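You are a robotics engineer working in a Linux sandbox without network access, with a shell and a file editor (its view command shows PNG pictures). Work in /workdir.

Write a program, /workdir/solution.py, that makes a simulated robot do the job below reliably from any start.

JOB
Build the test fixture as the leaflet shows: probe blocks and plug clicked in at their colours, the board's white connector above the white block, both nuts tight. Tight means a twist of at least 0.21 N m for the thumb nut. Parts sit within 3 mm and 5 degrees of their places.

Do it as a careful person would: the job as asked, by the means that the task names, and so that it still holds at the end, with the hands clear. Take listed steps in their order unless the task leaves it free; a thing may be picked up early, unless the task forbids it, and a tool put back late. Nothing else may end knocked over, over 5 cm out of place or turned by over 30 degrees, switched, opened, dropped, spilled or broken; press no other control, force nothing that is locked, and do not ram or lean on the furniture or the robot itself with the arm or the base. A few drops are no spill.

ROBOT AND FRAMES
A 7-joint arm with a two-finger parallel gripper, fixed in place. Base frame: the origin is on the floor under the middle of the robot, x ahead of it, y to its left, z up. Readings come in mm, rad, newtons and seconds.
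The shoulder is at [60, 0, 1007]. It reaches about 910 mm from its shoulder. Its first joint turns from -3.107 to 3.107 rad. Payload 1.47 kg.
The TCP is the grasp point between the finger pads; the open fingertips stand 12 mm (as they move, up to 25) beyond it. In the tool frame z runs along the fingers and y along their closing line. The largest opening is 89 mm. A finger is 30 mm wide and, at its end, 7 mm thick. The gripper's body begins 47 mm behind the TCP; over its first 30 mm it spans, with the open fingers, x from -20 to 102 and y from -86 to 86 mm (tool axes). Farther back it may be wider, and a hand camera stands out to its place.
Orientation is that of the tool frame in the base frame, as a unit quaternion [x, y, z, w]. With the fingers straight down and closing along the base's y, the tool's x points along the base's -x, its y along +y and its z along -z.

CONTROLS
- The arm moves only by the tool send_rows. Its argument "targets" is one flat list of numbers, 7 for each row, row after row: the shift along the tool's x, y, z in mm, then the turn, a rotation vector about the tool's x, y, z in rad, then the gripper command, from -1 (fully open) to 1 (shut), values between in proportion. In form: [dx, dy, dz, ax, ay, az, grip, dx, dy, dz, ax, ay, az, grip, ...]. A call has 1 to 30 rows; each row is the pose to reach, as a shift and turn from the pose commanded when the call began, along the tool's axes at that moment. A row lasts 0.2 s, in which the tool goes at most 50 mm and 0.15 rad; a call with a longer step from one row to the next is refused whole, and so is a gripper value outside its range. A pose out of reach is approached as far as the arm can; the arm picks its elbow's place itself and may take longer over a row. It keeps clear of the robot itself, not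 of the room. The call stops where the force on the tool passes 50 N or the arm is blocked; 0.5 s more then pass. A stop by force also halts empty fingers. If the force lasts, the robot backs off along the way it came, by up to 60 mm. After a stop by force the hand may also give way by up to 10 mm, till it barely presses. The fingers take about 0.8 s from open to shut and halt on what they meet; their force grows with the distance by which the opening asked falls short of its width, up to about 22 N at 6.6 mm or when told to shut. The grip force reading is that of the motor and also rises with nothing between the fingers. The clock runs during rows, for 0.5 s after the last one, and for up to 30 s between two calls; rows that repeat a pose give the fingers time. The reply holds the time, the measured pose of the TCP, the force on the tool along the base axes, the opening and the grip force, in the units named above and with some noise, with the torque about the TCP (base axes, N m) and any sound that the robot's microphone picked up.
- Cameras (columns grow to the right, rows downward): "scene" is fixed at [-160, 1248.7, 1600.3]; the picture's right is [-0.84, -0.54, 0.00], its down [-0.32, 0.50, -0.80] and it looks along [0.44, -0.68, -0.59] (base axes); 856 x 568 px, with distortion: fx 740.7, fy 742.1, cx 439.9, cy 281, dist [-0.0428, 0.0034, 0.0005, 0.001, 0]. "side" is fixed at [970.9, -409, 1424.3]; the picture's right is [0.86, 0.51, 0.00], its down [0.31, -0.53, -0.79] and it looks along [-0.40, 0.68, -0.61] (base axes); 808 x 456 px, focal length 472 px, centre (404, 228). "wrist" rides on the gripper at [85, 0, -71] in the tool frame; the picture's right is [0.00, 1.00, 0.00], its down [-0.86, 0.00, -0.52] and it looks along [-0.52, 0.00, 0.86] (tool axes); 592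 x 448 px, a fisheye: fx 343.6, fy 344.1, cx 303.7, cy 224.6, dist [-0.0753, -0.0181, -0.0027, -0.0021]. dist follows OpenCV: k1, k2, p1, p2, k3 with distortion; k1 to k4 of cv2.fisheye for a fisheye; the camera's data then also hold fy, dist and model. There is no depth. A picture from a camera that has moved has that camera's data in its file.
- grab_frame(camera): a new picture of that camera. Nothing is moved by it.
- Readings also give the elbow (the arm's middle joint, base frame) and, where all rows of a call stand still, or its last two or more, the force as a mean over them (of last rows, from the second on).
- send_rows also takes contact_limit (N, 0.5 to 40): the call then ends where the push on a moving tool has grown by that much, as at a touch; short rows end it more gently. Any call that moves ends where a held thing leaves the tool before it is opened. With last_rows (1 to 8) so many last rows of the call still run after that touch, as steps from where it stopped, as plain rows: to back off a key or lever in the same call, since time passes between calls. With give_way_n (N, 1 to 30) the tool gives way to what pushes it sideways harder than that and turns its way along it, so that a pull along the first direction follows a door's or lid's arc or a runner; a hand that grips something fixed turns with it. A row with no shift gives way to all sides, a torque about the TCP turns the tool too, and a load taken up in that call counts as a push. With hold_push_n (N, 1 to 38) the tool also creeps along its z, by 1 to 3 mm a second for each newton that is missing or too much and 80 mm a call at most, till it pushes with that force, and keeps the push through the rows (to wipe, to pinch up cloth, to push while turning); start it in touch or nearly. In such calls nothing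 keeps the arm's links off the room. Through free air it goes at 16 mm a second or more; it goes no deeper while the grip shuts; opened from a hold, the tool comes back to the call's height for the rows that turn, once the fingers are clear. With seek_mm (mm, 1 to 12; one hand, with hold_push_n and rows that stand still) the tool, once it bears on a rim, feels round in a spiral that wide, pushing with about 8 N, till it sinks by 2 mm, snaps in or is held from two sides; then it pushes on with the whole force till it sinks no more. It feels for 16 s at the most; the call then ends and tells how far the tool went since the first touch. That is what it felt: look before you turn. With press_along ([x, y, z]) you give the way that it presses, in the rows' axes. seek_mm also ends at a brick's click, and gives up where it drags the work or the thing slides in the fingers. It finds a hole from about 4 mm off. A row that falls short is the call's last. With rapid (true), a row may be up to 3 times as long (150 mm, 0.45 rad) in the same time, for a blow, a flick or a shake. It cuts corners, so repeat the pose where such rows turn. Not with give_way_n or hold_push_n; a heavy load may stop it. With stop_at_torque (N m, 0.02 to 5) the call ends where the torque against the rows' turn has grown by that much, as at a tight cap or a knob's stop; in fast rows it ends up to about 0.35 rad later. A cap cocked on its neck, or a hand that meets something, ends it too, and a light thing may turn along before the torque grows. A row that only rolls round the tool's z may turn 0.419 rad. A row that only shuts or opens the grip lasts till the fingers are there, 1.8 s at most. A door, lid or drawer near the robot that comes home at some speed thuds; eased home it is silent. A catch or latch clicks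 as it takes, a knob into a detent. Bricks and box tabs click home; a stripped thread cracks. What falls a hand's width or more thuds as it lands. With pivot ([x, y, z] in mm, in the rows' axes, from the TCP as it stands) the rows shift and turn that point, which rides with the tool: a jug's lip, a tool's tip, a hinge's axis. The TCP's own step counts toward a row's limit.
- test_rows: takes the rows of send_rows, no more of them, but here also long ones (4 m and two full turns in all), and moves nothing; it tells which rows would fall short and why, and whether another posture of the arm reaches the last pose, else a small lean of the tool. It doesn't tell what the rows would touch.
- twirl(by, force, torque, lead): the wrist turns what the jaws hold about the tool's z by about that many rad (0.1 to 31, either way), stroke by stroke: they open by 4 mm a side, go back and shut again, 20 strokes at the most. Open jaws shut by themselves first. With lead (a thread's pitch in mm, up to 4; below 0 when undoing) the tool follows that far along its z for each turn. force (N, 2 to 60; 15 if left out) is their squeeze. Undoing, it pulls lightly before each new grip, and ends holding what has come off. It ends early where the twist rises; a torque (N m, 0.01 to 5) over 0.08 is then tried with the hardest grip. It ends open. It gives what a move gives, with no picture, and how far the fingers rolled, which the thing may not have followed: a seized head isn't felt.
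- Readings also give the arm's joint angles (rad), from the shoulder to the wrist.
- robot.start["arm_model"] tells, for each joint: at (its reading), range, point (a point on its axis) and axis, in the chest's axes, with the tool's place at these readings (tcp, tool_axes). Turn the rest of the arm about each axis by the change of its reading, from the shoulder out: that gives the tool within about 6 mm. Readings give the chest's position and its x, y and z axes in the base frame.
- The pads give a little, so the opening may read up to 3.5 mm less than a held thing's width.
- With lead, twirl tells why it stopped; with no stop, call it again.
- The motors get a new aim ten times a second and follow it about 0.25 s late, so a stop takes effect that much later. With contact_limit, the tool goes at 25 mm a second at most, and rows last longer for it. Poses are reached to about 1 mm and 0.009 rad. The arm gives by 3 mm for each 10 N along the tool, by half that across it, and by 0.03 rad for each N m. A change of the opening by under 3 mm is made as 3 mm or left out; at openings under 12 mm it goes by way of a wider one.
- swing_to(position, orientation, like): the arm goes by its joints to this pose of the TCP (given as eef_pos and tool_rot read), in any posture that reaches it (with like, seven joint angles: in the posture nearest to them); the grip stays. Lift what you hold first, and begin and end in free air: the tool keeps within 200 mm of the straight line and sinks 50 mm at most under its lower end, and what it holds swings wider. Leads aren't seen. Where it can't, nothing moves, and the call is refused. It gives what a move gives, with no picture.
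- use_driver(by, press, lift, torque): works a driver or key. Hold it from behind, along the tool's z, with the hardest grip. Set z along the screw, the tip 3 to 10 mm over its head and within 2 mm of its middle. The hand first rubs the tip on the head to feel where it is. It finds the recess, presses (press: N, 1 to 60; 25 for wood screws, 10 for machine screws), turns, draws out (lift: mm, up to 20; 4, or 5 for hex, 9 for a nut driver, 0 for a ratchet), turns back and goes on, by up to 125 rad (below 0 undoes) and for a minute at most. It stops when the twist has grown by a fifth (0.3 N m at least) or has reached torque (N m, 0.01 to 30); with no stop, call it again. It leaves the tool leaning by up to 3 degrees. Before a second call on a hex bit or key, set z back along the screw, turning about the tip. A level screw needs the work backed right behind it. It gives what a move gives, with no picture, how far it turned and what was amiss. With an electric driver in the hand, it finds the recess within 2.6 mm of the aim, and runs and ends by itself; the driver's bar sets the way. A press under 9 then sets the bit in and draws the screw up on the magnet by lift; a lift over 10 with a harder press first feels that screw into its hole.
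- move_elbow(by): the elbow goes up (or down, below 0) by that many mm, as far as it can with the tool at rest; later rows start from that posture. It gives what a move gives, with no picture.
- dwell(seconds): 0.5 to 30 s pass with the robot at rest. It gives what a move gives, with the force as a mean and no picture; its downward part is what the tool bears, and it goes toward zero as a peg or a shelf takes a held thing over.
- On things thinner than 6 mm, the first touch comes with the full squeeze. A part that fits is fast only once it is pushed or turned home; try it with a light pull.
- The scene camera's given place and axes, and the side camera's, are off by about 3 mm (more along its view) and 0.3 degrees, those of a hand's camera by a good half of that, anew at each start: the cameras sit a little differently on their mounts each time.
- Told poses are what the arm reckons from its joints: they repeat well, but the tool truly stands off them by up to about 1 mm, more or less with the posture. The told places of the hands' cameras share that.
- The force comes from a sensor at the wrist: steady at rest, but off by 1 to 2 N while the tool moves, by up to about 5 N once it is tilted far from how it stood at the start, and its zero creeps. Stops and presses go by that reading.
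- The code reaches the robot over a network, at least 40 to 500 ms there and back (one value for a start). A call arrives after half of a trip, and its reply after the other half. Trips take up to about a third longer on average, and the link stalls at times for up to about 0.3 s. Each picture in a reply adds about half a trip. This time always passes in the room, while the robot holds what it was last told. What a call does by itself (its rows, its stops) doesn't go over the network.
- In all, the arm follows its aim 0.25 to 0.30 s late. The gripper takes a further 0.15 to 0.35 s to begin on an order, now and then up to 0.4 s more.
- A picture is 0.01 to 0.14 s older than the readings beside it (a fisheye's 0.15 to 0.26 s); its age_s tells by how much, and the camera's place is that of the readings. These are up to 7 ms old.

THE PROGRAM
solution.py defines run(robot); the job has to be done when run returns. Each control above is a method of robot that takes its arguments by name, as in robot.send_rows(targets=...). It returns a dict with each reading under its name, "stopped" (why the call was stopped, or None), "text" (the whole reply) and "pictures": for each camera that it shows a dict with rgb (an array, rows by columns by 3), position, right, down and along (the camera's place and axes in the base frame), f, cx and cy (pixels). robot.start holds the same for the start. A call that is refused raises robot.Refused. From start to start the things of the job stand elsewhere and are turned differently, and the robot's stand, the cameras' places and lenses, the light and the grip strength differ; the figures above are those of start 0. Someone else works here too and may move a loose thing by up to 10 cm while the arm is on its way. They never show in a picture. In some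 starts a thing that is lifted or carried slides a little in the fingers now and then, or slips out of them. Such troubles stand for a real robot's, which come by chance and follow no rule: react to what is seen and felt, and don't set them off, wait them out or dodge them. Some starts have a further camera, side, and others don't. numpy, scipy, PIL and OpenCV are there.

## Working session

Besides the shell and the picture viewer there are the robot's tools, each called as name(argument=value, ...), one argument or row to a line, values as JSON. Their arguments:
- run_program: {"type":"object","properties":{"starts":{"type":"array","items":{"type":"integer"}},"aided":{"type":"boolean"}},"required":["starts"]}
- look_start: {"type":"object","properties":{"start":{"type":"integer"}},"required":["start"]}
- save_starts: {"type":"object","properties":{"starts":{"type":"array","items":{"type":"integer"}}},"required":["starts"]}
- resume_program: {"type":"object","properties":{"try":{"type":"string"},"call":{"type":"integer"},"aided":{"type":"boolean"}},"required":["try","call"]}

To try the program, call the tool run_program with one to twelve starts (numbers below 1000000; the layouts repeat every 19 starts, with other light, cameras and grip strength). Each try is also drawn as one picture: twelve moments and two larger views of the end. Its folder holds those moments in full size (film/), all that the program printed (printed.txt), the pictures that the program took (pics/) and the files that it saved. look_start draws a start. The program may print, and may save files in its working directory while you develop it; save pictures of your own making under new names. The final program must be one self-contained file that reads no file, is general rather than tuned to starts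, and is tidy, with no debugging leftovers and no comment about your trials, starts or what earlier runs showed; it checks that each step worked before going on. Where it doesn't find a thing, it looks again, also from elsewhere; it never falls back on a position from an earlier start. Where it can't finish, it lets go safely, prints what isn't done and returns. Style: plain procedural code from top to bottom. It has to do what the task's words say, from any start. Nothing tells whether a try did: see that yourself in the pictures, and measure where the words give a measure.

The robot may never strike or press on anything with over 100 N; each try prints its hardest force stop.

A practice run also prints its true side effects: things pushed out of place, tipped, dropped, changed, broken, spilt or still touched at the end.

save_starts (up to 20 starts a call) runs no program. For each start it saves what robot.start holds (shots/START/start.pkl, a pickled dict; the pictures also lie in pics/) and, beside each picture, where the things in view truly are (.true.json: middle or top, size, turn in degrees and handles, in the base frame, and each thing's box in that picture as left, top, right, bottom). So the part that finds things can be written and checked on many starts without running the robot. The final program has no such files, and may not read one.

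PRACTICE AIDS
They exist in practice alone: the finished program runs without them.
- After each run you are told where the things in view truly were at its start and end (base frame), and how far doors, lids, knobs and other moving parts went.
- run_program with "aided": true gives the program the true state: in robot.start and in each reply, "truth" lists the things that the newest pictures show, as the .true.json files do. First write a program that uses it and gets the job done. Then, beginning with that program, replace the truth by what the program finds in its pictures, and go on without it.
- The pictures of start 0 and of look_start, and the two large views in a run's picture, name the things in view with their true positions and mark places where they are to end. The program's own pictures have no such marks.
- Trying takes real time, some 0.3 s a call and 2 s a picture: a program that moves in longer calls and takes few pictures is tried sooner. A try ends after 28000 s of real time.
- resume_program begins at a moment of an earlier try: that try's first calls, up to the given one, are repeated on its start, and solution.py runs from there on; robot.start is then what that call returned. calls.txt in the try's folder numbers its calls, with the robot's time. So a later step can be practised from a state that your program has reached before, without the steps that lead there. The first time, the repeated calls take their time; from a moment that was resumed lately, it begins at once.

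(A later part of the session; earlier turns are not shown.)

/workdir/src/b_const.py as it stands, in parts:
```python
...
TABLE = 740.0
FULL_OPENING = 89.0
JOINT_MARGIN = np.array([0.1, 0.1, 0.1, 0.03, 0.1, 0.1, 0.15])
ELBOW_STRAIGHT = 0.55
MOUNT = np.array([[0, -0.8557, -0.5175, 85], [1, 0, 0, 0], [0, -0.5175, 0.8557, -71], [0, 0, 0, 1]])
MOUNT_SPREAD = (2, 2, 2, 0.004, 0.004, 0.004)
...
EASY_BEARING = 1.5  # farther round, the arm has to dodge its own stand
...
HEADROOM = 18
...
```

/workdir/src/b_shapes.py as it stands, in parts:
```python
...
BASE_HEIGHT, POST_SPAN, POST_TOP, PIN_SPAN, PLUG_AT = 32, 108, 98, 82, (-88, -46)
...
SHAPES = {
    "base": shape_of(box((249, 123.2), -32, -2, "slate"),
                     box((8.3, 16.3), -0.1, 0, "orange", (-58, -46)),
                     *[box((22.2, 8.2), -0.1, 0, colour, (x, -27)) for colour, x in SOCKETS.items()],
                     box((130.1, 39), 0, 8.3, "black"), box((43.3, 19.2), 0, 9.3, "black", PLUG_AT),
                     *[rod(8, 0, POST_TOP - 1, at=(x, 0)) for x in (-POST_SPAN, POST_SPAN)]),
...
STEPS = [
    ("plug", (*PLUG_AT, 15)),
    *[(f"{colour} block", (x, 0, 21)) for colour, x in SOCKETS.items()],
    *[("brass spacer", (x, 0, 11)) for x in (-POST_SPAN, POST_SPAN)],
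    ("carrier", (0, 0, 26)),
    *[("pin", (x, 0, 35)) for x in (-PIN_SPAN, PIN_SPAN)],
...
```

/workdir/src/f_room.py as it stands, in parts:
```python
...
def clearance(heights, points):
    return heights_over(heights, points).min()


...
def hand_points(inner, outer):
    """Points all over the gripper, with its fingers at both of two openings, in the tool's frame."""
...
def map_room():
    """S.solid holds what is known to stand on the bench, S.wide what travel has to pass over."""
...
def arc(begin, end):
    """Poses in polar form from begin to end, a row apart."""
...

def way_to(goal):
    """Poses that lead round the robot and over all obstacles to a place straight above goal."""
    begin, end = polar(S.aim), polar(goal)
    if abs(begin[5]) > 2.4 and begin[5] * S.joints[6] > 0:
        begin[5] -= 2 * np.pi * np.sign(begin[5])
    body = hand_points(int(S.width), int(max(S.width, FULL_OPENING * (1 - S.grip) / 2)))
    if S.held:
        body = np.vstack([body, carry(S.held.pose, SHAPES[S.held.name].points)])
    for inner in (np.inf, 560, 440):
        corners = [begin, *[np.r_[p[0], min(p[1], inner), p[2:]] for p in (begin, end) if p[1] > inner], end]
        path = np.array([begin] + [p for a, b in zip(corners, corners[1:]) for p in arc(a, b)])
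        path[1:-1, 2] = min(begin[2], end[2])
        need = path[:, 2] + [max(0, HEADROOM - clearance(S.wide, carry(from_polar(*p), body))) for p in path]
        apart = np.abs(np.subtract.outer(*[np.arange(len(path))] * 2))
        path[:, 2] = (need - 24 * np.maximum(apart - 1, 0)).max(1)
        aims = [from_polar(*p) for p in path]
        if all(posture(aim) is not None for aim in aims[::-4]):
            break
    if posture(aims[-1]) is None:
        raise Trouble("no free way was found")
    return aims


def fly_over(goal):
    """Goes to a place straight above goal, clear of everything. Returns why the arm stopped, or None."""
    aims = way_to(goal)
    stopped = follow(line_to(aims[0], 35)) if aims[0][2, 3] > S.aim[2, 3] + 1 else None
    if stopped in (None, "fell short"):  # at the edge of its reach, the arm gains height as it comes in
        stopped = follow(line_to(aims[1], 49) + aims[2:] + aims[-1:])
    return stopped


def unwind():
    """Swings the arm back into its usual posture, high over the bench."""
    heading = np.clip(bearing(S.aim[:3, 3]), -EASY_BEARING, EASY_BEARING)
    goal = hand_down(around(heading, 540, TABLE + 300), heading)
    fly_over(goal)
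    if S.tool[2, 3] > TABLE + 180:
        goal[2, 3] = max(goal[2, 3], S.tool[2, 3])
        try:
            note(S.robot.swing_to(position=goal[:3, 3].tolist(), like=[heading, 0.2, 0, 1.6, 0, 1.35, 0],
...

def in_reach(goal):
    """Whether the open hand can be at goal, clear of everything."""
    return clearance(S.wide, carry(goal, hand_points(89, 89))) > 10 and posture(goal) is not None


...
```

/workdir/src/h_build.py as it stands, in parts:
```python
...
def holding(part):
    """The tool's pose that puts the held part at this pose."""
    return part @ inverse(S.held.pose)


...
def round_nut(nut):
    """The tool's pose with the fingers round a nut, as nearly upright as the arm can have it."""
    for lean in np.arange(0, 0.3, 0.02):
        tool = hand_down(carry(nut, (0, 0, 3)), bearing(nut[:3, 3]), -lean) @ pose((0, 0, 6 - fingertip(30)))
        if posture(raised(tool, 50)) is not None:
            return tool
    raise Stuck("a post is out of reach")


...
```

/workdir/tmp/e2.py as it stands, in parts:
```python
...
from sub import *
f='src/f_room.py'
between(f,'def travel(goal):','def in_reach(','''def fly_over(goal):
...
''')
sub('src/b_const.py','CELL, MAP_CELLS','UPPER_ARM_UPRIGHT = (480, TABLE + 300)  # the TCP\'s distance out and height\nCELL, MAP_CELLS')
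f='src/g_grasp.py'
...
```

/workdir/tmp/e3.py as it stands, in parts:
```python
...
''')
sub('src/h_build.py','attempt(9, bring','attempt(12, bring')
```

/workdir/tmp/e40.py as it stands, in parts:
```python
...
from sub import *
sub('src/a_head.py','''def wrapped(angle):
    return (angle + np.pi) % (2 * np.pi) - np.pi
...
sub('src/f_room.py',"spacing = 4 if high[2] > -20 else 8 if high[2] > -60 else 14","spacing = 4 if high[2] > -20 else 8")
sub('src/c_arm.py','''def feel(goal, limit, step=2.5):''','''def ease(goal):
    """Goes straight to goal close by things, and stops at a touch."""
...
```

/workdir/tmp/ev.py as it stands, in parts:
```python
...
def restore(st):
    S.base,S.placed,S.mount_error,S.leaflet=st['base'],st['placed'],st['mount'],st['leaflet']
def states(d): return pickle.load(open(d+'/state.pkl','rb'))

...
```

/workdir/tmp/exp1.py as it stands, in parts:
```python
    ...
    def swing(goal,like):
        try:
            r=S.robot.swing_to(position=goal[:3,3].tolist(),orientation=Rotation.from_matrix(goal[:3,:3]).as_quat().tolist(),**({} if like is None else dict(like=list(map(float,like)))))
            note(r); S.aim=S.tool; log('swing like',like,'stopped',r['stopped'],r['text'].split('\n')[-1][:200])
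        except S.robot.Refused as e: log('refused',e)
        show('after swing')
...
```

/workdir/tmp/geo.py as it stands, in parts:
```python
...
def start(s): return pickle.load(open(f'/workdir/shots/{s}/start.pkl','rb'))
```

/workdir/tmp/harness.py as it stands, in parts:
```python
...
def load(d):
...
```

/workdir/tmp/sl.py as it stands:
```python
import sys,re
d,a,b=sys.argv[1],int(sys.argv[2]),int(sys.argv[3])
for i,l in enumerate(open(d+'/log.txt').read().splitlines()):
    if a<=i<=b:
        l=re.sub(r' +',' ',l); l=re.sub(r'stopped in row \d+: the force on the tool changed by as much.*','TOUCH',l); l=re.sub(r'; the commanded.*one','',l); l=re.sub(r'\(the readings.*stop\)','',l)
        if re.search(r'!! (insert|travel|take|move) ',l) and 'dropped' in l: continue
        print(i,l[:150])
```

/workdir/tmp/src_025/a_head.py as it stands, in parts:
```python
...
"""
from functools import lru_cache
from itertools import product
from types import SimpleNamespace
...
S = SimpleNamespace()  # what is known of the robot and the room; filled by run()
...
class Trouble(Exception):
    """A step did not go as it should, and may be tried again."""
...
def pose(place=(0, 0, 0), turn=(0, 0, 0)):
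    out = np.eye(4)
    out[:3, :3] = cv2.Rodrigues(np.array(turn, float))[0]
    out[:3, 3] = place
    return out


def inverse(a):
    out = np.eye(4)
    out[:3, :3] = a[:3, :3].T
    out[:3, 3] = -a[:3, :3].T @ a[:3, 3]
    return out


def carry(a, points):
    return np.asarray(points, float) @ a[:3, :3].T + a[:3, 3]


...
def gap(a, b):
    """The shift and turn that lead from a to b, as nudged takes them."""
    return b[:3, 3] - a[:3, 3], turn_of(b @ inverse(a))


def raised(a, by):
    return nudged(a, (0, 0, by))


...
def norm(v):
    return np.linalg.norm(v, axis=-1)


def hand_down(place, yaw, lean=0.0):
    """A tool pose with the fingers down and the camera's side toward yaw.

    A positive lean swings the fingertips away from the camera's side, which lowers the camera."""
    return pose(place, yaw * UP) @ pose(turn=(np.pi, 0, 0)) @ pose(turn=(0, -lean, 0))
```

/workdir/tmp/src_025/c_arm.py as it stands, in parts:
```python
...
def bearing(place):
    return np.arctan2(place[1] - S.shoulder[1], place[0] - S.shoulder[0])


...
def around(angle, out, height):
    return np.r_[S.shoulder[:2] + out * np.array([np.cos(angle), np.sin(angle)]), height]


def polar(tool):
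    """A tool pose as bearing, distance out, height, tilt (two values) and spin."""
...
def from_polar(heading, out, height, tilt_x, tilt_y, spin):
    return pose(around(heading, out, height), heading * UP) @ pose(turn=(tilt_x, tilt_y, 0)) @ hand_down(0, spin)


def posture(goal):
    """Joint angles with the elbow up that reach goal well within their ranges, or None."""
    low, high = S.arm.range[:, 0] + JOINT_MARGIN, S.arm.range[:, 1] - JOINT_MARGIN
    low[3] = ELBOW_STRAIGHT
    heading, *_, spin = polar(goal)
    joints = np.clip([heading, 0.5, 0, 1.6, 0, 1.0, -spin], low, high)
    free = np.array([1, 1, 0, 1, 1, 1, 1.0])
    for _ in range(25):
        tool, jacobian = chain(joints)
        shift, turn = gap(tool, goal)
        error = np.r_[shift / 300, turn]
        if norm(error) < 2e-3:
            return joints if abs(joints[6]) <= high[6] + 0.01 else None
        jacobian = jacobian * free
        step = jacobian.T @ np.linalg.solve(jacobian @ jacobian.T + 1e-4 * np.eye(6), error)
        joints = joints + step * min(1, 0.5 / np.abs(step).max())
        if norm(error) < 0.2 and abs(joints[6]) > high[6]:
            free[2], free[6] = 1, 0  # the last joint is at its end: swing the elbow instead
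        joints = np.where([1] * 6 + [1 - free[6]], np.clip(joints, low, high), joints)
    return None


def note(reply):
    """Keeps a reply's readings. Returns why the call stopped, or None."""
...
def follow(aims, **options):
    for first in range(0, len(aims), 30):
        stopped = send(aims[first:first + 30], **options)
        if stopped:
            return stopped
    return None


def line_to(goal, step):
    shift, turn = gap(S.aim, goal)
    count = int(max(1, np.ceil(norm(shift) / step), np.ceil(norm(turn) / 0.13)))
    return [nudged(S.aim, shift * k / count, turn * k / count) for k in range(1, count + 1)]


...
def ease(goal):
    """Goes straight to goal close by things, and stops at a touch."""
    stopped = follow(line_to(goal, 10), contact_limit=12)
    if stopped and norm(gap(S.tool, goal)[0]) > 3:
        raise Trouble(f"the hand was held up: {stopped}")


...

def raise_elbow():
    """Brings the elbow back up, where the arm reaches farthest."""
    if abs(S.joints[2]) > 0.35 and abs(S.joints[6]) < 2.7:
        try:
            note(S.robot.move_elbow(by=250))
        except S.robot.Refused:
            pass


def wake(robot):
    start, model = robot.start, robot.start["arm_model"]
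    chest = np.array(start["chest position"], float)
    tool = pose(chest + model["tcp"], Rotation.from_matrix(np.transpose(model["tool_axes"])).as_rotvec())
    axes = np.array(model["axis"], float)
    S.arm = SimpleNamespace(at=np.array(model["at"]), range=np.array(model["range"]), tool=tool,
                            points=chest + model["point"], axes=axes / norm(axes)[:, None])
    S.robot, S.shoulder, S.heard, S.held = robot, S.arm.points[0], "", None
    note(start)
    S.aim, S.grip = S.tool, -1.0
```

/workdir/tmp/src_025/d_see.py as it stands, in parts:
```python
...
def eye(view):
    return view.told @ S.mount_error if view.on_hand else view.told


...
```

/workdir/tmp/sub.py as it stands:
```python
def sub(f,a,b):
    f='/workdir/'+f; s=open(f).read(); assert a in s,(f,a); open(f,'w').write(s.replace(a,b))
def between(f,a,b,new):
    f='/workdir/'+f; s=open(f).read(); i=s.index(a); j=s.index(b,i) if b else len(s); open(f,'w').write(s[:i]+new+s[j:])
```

```bash
cd /workdir; grep -n "located board" runs/034_start140/log.txt; n=$(grep -n "located board" runs/034_start140/log.txt | head -1 | cut -d: -f1); python tmp/sl.py runs/034_start140 $((n-4)) $((n+16)); grep -n "located board" -A6 runs/034_start159/log.txt | cut -c1-170; python - <<'E'
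import pickle,numpy as np
np.set_printoptions(suppress=True,precision=2,linewidth=160)
for d in ('runs/034_start140','runs/034_start159'):
    m=pickle.load(open(d+'/meta.pkl','rb'))
    for x in m:
        if 'board' in x['tag']: print(d,x['tag'],x['call'],x['r'])
E
tail -45 runs/034_start140/calls.txt | head -30
```

```text
148:[541 833s] located board [539.07 600.97 757.86] err [ 0.07 -0.03 -0.14] tilt 15/15 dyaw -0.1 
144 [535 825s] seen 0.32 [ 0.08 -0.35 -0.34] [-0. 0. 0.] err [ 0.18 -0.03 0.01] tilt 0/0 dyaw 0.0 
145 [535 825s] == done pin
146 [541 833s] look [539. 601.] 2
147 [541 833s] located board [539.07 600.97 757.86] err [ 0.07 -0.03 -0.14] tilt 15/15 dyaw -0.1 
148 [541 833s] plan cost 3.5 w 22/38 tip [0. 0. 1.5] lean 38 spin 1.0 t 2.0
149 [545 841s] refit [ 0.04 -0.01 0.05] err [ 0.11 -0.04 -0.09] tilt 14/15 dyaw -0.1 hover 0.80
150 [547 846s] feel left 0.7 F [-1.1 1.3 1.3] w 38.4 
151 [549 848s] taken F [-1.2 0.9 0.2] w 22.0 
152 [554 856s] !! UNWOUND [ 0.82 1.3 2.71 -0.06 -2.36 1.57 -1.01] [ 0.82 1.29 2.7 -0.06 -2.36 1.57 -1. ]
153 [557 859s] !! UNWOUND [ 0.8 1.29 2.96 -0.06 -2.62 1.58 -1. ] [ 0.81 1.29 2.96 -0.06 -2.62 1.58 -0.99]
154 [558 860s] !! travel the arm stopped on its way: fell short
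155 [558 860s] !! insert the arm stopped on its way: fell short
156 [560 862s] !! UNWOUND [ 0.81 1.29 2.96 -0.06 -2.62 1.58 -0.99] [ 0.81 1.28 2.95 -0.07 -2.62 1.59 -0.98]
157 [560 862s] !! travel no free way was found
158 [560 862s] !! set_down no free way was found
159 [562 864s] !! UNWOUND [ 0.81 1.28 2.95 -0.07 -2.62 1.59 -0.98] [ 0.81 1.29 2.95 -0.06 -2.62 1.6 -0.96]
160 [562 864s] !! travel no free way was found
161 [562 864s] !! set_down no free way was found
162 [564 866s] !! UNWOUND [ 0.81 1.29 2.95 -0.06 -2.62 1.6 -0.96] [ 0.81 1.29 2.94 -0.05 -2.62 1.61 -0.94]
163 [564 866s] !! travel no free way was found
164 [564 866s] !! set_down no free way was found
116:[410 696s] located board [539.17 600.73 758.02] err [ 0.17 -0.27  0.02] tilt 15/15 dyaw -0.3 
117-[410 696s] plan cost 3.5 w 22/38 tip [0.  0.  1.5] lean 38 spin 1.0 t 2.0
118-[415 705s] refit [ 0.15 -0.01 -0.02] err [ 0.32 -0.28  0.  ] tilt 15/15 dyaw -0.2 hover 0.77
119-[417 710s]   feel left 0.4  F [ 0.1 -0.4  0.3] w 37.6  
120-[419 713s] taken F [-0.1 -0.5 -0.5] w 22.1  
121-[424 720s] inhand err [-0.3   0.32  0.43] tilt 0/0 dyaw 0.2 
122-[430 731s]   feel left 0.5 part [ 0.64 -0.15 52.04] F [-0.5 -0.3  0.8] w 22.1  
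runs/034_start140 look board 538 {'time_s': 830.3, 'eef_pos': [459.7, 590.5, 924.2], 'tool_rot': [0.888, 0.427, 0.157, -0.074], 'width': 88.9, 'joint angles': [0.948, 0.635, 0.049, 1.393, -0.089, 0.768, 0.138]}
runs/034_start140 look board 541 {'time_s': 833.2, 'eef_pos': [546.0, 522.0, 924.4], 'tool_rot': [0.888, 0.427, 0.157, -0.074], 'width': 88.9, 'joint angles': [0.763, 0.635, 0.073, 1.395, -0.026, 0.764, -0.068]}
runs/034_start140 hover board 545 {'time_s': 841.1, 'eef_pos': [541.7, 592.1, 827.8], 'tool_rot': [0.585, 0.787, 0.119, -0.157], 'width': 88.9, 'joint angles': [0.641, 1.187, 0.414, 0.731, -0.037, 1.063, -1.084]}
runs/034_start159 look board 407 {'time_s': 692.2, 'eef_pos': [459.8, 590.8, 925.5], 'tool_rot': [0.886, 0.428, 0.159, -0.076], 'width': 88.8, 'joint angles': [1.143, 0.642, -0.216, 1.396, 0.138, 0.764, 0.009]}
runs/034_start159 look board 410 {'time_s': 695.5, 'eef_pos': [545.5, 522.4, 925.2], 'tool_rot': [0.886, 0.428, 0.159, -0.076], 'width': 88.8, 'joint angles': [0.981, 0.644, -0.225, 1.393, 0.229, 0.773, -0.213]}
runs/034_start159 hover board 415 {'time_s': 705.0, 'eef_pos': [541.6, 591.9, 827.7], 'tool_rot': [0.584, 0.788, 0.117, -0.156], 'width': 88.8, 'joint angles': [0.735, 1.166, 0.164, 0.721, 0.218, 1.079, -1.166]}
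runs/034_start159 held board 424 {'time_s': 720.0, 'eef_pos': [299.7, 489.6, 925.2], 'tool_rot': [0.668, 0.671, 0.228, -0.227], 'width': 22.1, 'joint angles': [0.693, 0.056, 0.414, 2.306, 0.956, 0.318, -1.328]}
runs/034_start159 done board 436 {'time_s': 737.7, 'eef_pos': [300.4, 490.0, 909.5], 'tool_rot': [0.67, 0.67, 0.226, -0.226], 'width': 88.8, 'joint angles': [0.689, 0.096, 0.426, 2.302, 0.998, 0.286, -1.375]}
540 833.2 s send_rows
541 833.3 s grab_frame
542 839.0 s send_rows
543 840.0 s send_rows
544 841.1 s send_rows
545 841.2 s grab_frame
546 843.1 s send_rows
547 845.7 s send_rows
548 847.2 s send_rows
549 848.4 s send_rows
550 849.4 s move_elbow
551 851.8 s send_rows
552 853.1 s send_rows
553 855.3 s move_elbow
554 856.2 s send_rows
555 857.2 s send_rows
556 858.4 s move_elbow
557 859.2 s send_rows
558 860.2 s send_rows
559 861.1 s move_elbow
560 862.2 s send_rows
561 863.3 s move_elbow
562 864.2 s send_rows
563 865.3 s move_elbow
564 866.2 s send_rows
565 867.3 s move_elbow
566 868.2 s send_rows
567 869.3 s move_elbow
568 870.2 s send_rows
569 871.4 s move_elbow
```

View /workdir/runs/034_start140/film.png

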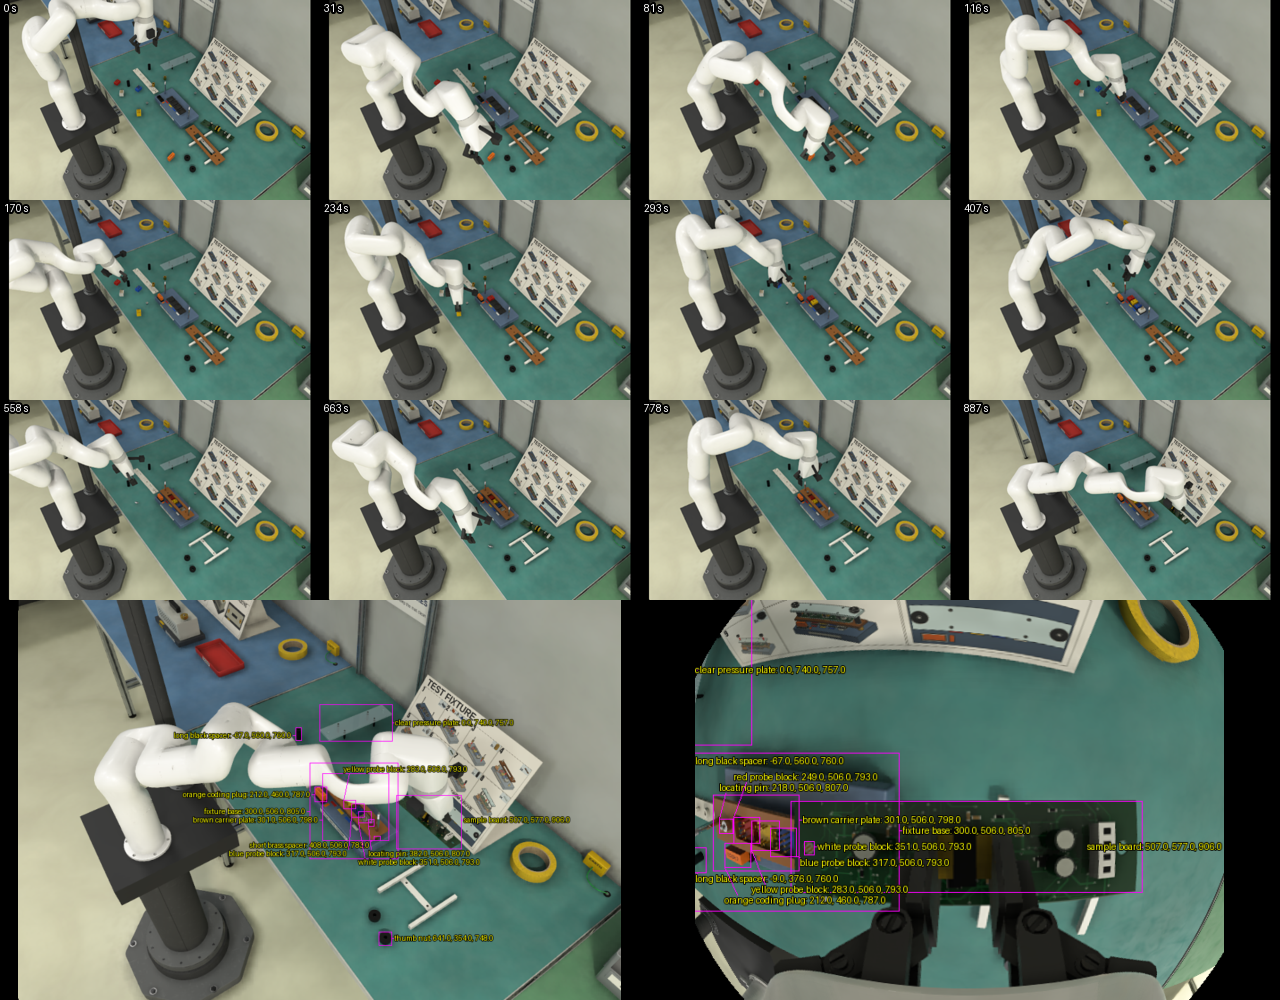

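```bash
cd /workdir && cat tmp/ev.py | head -60; cat > tmp/t50.py <<'E'
exec(open('/workdir/tmp/ev.py').read())
d='runs/034_start140'
st=pickle.load(open(d+'/state.pkl','rb'))
print([(s['what'],s.get('name'),s['call']) for s in st[-4:]])
E
python tmp/t50.py
```

```text
import sys; sys.path.insert(0,'/workdir/tmp')
from harness import *
exec(source()); S.mount_error=np.eye(4); S.width=89
TN={'base':'fixture base','plug':'orange coding plug','brass spacer':'short brass spacer','carrier':'brown carrier plate','pin':'locating pin','board':'sample board','black spacer':'long black spacer','clear plate':'clear pressure plate','nut':'thumb nut',**{c+' block':c+' probe block' for c in SOCKETS}}
def views_of(D):
    for d in D:
        S.width=d['r'].get('width',89); S.tool=pose(d['r']['eef_pos'],Rotation.from_quat(d['r']['tool_rot']).as_rotvec()); d['v']=view_of(d['c'])
    return D
def things(D):
    T=[]
    for d in D:
        for t in d['truth'] or []:
            if not any(t['name']==u['name'] and norm(np.array(t['centre'])-u['centre'])<3 for u in T): T.append(t)
    return T
def err(name,at,T):
    c=[t for t in T if t['name']==TN[name]]
    if not c: return None,np.array([999,0,0]),0,0
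    t=min(c,key=lambda t:norm(np.array(t['centre'])-at[:3,3])); e=at[:3,3]-t['centre']+(33*UP if name=='base' else 0)
    per=360 if name in('base','board') else 180
    dy=0 if name in ROUND else (np.degrees(yaw_of(at))-t['yaw']+per/2)%per-per/2
    return t,e,dy,np.degrees(np.arccos(min(1,abs(at[2,2]))))-t['tilt']
def draw(v,shape,at,others=(),sc=3,pad=25,size=None):
    P,sl,off,w,ag=edges_in(v,shape,at,2,others); uv=project(v,P); al=project(v,carry(at,shape.points))
    lo=np.clip(al.min(0)-pad,0,[560,420]).astype(int); hi=np.clip(al.max(0)+pad,lo+10,v.image.shape[1::-1]).astype(int)
    if size: sc=min(size/(hi-lo))
    im=cv2.resize(v.image[lo[1]:hi[1],lo[0]:hi[0]].clip(0,255).astype(np.uint8),None,fx=sc,fy=sc,interpolation=cv2.INTER_CUBIC)
    for p,a,ww in zip(uv,ag,w):
        col=((255,255,0) if ww>.2 else (120,120,120)) if np.isnan(a) else (0,255,0) if a>.5 else (255,0,255)
        cv2.circle(im,tuple(((p-lo+.5)*sc).astype(int)),1,col,-1)
    if size:
        o=np.zeros((size,size,3),np.uint8); o[:im.shape[0],:im.shape[1]]=im[:size,:size]; return o
    return im
def sheet(ims,cols,f='/workdir/tmp/v.png'):
    ims=list(ims)
    while len(ims)%cols: ims.append(ims[0]*0)
    cv2.imwrite(f,np.vstack([np.hstack(ims[i:i+cols]) for i in range(0,len(ims),cols)])[...,::-1])
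def label(im,s): cv2.putText(im,s,(2,12),0,.42,(255,255,0)); return im
RUNS=[f'runs/009_start{k}' for k in(19,20,21,23,28,30)]+[f'runs/011_start{k}' for k in(22,24,26,27,29)]
def load_some(d,idx):
    import json
    meta=pickle.load(open(d+'/meta.pkl','rb'))
    fs=[f for f in sorted(glob.glob(d+'/pics/*.png'),key=lambda f:int(f.split('/')[-1].split('_')[0])) if not f.split('/')[-1].startswith('000')]
    fs=fs[len(fs)-len(meta):] if len(fs)>len(meta) else fs; out=[]
    for i in (idx if not callable(idx) else [k for k,m in enumerate(meta) if idx(k,m)]):
        c=json.load(open(fs[i][:-3]+'json'))
        for k in('position','right','down','along','dist'):
            if k in c: c[k]=np.array(c[k],float)
        c['rgb']=cv2.imread(fs[i])[...,::-1].copy(); out.append(dict(meta[i],c=c,file=fs[i],i=i))
    return views_of(out)
def restore(st):
    S.base,S.placed,S.mount_error,S.leaflet=st['base'],st['placed'],st['mount'],st['leaflet']
def states(d): return pickle.load(open(d+'/state.pkl','rb'))

def raw(d,n,width=89):
    import json
    f=f'{d}/pics/{n:03d}_wrist.png'; c=json.load(open(f[:-3]+'json'))
    for k in('position','right','down','along','dist'): c[k]=np.array(c[k],float)
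    c['rgb']=cv2.imread(f)[...,::-1].copy()
    T=np.eye(4); T[:3,:3]=Rotation.from_matrix(np.transpose([c['right'],c['down'],c['along']])).as_matrix(); T[:3,3]=c['position']
    S.tool=T@inverse(MOUNT); S.width=width
[('inhand', None, 523), ('seen', 'pin', 535), ('located', 'board', 541), ('hover', 'board', 545)]
```

```bash
cd /workdir && cat > tmp/t50.py <<'E'
exec(open('/workdir/tmp/ev.py').read())
d='runs/034_start140'
st=states(d); s0=pickle.load(open('shots/0/start.pkl','rb'))
wake(SimpleNamespace(start=s0)); restore(st[-1]); map_room()
part=st[-1]['part']
m=pickle.load(open(d+'/meta.pkl','rb'))[-1]['r']
hover=pose(m['eef_pos'],Rotation.from_quat(m['tool_rot']).as_rotvec())
take_=raised(hover,-45); S.aim=S.tool=raised(take_,30); S.width=22; S.grip=1; S.joints=np.array(m['joint angles'])
S.held=SimpleNamespace(name='board',width=22,pose=inverse(take_)@part)
name='board'; goal=S.base@pose(dict(STEPS)['board'])
foot = SHAPES[name].points[:, 2].min()
over = raised(goal, S.base[2, 3] + POST_TOP + HEADROOM + 4 - goal[2, 3] - foot)
def reach(t):
    # distance of joint-5/6 point from shoulder
    global ELBOW_STRAIGHT
    ELBOW_STRAIGHT=0.0; q=posture(t); ELBOW_STRAIGHT=0.55
    return q
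for a in way_to(holding(over)): print(polar(a),posture(a) is not None,reach(a))
# elbow geometry
for q4 in np.arange(-0.05,1.0,0.1):
    q=np.array([0,1.2,0,q4,0,1,0]); arm=S.arm; moved=np.eye(4)
    for k,(point,axis,angle) in enumerate(zip(arm.points,arm.axes,q-arm.at)):
        if k==5: print(round(q4,2),round(norm(carry(moved,point)-S.shoulder),1))
        link=pose(turn=axis*angle); link[:3,3]=point-link[:3,:3]@point; moved=moved@link
E
python tmp/t50.py
```

```text
[  0.89 763.51 926.29   0.33  -0.23   0.98] False None
[  0.92 732.53 928.73   0.32  -0.28   0.9 ] True [ 0.83  0.81  0.    1.08  0.4   1.04 -1.16]
[  0.95 701.55 930.23   0.31  -0.33   0.83] True [ 0.87  0.62  0.    1.39  0.45  0.87 -1.16]
[  0.99 670.57 930.97   0.31  -0.38   0.75] True [ 0.91  0.48  0.    1.63  0.51  0.73 -1.16]
[  1.02 639.6  930.97   0.3   -0.43   0.68] True [ 0.95  0.36  0.    1.83  0.58  0.61 -1.17]
[  1.05 608.62 930.97   0.29  -0.48   0.6 ] True [ 1.    0.25  0.    2.    0.67  0.51 -1.19]
[  1.08 577.64 930.4    0.29  -0.53   0.53] True [ 1.05  0.15  0.    2.16  0.79  0.42 -1.23]
[  1.12 546.66 927.93   0.28  -0.58   0.45] True [ 1.1   0.05  0.    2.3   0.95  0.34 -1.3 ]
-0.05 632.6
0.05 639.0
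0.15 643.8
0.25 647.0
0.35 648.6
0.45 648.6
0.55 647.0
0.65 643.8
0.75 639.0
0.85 632.6
0.95 624.6
```

```bash
cd /workdir && grep -h "round nut" runs/034*/log.txt runs/029*/log.txt | awk '{print $NF}' | sort -n | tail -5 | tr '\n' ' '; python - <<'E'
exec(open('tmp/sub.py').read())
sub('src/b_const.py','ELBOW_STRAIGHT = 0.55\n','ELBOW_STRAIGHT, ELBOW_BENT = 0.4, 0.7  # the fourth joint at full stretch, and safely short of that\n')
sub('src/c_arm.py','low[3] = ELBOW_STRAIGHT','low[3] = ELBOW_BENT')
between('src/c_arm.py','def raise_elbow():','def wake(','''def swing(goal):
    """Goes by the joints to the usual posture at goal, where the arm can."""
    joints = posture(goal)
    if joints is not None:
        with suppress(S.robot.Refused):
            note(S.robot.swing_to(position=goal[:3, 3].tolist(), like=joints.tolist(),
                                  orientation=Rotation.from_matrix(goal[:3, :3]).as_quat().tolist()))
            S.aim = S.tool


def raise_elbow():
    """Brings the elbow back up, where the arm reaches farthest. Rows can't bend it from past full stretch."""
    if S.joints[3] < ELBOW_STRAIGHT + 0.05:
        swing(from_polar(*polar(S.tool) + (0, -35, 10, 0, 0, 0)))
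    if abs(S.joints[2]) > 0.35 and abs(S.joints[6]) < 2.7:
        with suppress(S.robot.Refused):
            note(S.robot.move_elbow(by=250))


''')
sub('src/a_head.py','from functools import lru_cache\n','from contextlib import suppress\nfrom functools import lru_cache\n')
between('src/f_room.py','def way_to(goal):','def in_reach(','''def way_to(goal):
    """Poses that lead round the robot and over all obstacles to a place above goal."""
    begin, end = polar(S.aim), polar(goal)
    if abs(begin[5]) > 2.4 and begin[5] * S.joints[6] > 0:
        begin[5] -= 2 * np.pi * np.sign(begin[5])
    body = hand_points(int(S.width), int(max(S.width, FULL_OPENING * (1 - S.grip) / 2)))
    if S.held:
        body = np.vstack([body, carry(S.held.pose, SHAPES[S.held.name].points)])
    for inner, pull in ((np.inf, 0), (560, 0), (440, 0), (560, 12), (560, 25), (440, 40)):
        first, last = (p - (0, pull * (p[1] > inner), 0, 0, 0, 0) for p in (begin, end))
        corners = [first, *[np.r_[p[0], inner, p[2:]] for p in (first, last) if p[1] > inner], last]
        path = np.array([first] + [p for a, b in zip(corners, corners[1:]) for p in arc(a, b)])
        path[1:-1, 2] = min(begin[2], end[2])
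        need = path[:, 2] + [max(0, HEADROOM - clearance(S.wide, carry(from_polar(*p), body))) for p in path]
        apart = np.abs(np.subtract.outer(*[np.arange(len(path))] * 2))
        path[:, 2] = (need - 24 * np.maximum(apart - 1, 0)).max(1)
        aims = [from_polar(*p) for p in path]
        if all(posture(aim) is not None for aim in aims[:2] + aims[::-2]):
            break
    if posture(aims[-1]) is None:
        raise Trouble("no free way was found")
    return aims


def fly_over(goal):
    """Goes to a place above goal, clear of everything. Returns why the arm stopped, or None."""
    aims = way_to(goal)
    stopped = follow(line_to(aims[0], 35)) if aims[0][2, 3] > S.aim[2, 3] + 1 else None
    return stopped or follow(line_to(aims[1], 49) + aims[2:] + aims[-1:])


def unwind():
    """Swings the arm back into its usual posture, high over the bench."""
    heading = np.clip(bearing(S.aim[:3, 3]), -EASY_BEARING, EASY_BEARING)
    goal = hand_down(around(heading, 540, TABLE + 300), heading)
    fly_over(goal)
    if S.tool[2, 3] > TABLE + 180:
        swing(raised(goal, max(0, S.tool[2, 3] - goal[2, 3])))


def travel(goal):
    """Goes to a pose in free air and comes to rest there."""
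    for last in (False, False, True):
        raise_elbow()
        if last or abs(S.joints[2]) > 1.5:
            unwind()
        stopped = fly_over(goal)
        if not stopped:
            return ease(goal) if norm(gap(S.aim, goal)[0]) > 0.1 else None
        if "force" in stopped:
            break
    raise Trouble(f"the arm stopped on its way: {stopped}")


''')
sub('src/h_build.py','posture(raised(tool, 50))','posture(raised(tool, 31))')
E
sed -i 's/    global ELBOW_STRAIGHT/    global ELBOW_BENT/; s/ELBOW_STRAIGHT=0.0; q=posture(t); ELBOW_STRAIGHT=0.55/ELBOW_BENT=0.0; q=posture(t); ELBOW_BENT=0.7/; /^# elbow geometry/,$d' tmp/t50.py; python tmp/t50.py; cat tmp/t12.py
```

```text
0.0 0.0 0.0 5.7 5.7 [  0.89 738.51 933.78   0.33  -0.23   0.98] True [ 0.79  0.91  0.    0.88  0.37  1.18 -1.19]
[  0.89 702.81 933.78   0.33  -0.23   0.98] True [ 0.79  0.71  0.    1.21  0.4   1.06 -1.24]
[  0.89 667.11 933.78   0.33  -0.23   0.98] True [ 0.79  0.56  0.    1.44  0.42  0.98 -1.28]
[  0.89 631.4  933.78   0.33  -0.23   0.98] True [ 0.79  0.44  0.    1.63  0.44  0.92 -1.32]
[  0.89 595.7  933.78   0.33  -0.23   0.98] True [ 0.78  0.32  0.    1.8   0.46  0.87 -1.35]
[  0.89 560.   934.25   0.33  -0.23   0.98] True [ 0.78  0.21  0.    1.96  0.47  0.84 -1.38]
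[  0.93 557.78 934.25   0.32  -0.29   0.89] True [ 0.83  0.17  0.    2.03  0.51  0.75 -1.33]
[  0.96 555.55 934.25   0.31  -0.34   0.8 ] True [ 0.87  0.13  0.    2.09  0.56  0.67 -1.29]
[  1.   553.33 933.99   0.3   -0.4    0.71] True [ 0.93  0.1   0.    2.15  0.62  0.58 -1.26]
[  1.04 551.11 932.95   0.3   -0.46   0.63] True [ 0.98  0.08  0.    2.21  0.7   0.5  -1.25]
[  1.08 548.88 931.09   0.29  -0.52   0.54] True [ 1.04  0.06  0.    2.26  0.81  0.42 -1.26]
[  1.12 546.66 928.39   0.28  -0.58   0.45] True [ 1.1   0.05  0.    2.3   0.95  0.34 -1.3 ]
exec(open('/workdir/tmp/ev.py').read())
from geo import start
wake(SimpleNamespace(start=start(0))); survey=lambda s:0
for d in sys.argv[1:]:
    meta=pickle.load(open(d+'/meta.pkl','rb')); idx=[i for i,m in enumerate(meta) if m['tag']=='survey' and m['cam']=='wrist']
    S.survey=[x['v'] for x in load_some(d,[i for i in idx if i<20])]; out=[]
    for st in [x for x in states(d) if x['what']=='located']:
        restore(st); map_room(); name=st['name']; views=[x['v'] for x in load_some(d,[st['pic']-1,st['pic']])]
        goal=S.base@pose(STEPS[len(S.placed)][1])@pose((0,0,THREAD*(name=='nut')))
        try:
            p,stage=plan_move(name,st['part'],map_clutter(views+best_views(S.survey,st['part'][:3,3],3),name,st['part']),goal,[],2)
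            if p is None: raise Trouble('none')
            g=inverse(p.held)
            out.append(f"{name[:7]}{'L'*int(abs(st['part'][2,2])<.5)} {p.cost:.1f}/{np.degrees(np.arccos(min(1,-g[2,2]))):.0f}"+f' STAGE{stage}'*bool(stage))
        except Trouble as t: out.append(name+' NONE')
    print(d[-2:],', '.join(out))
```

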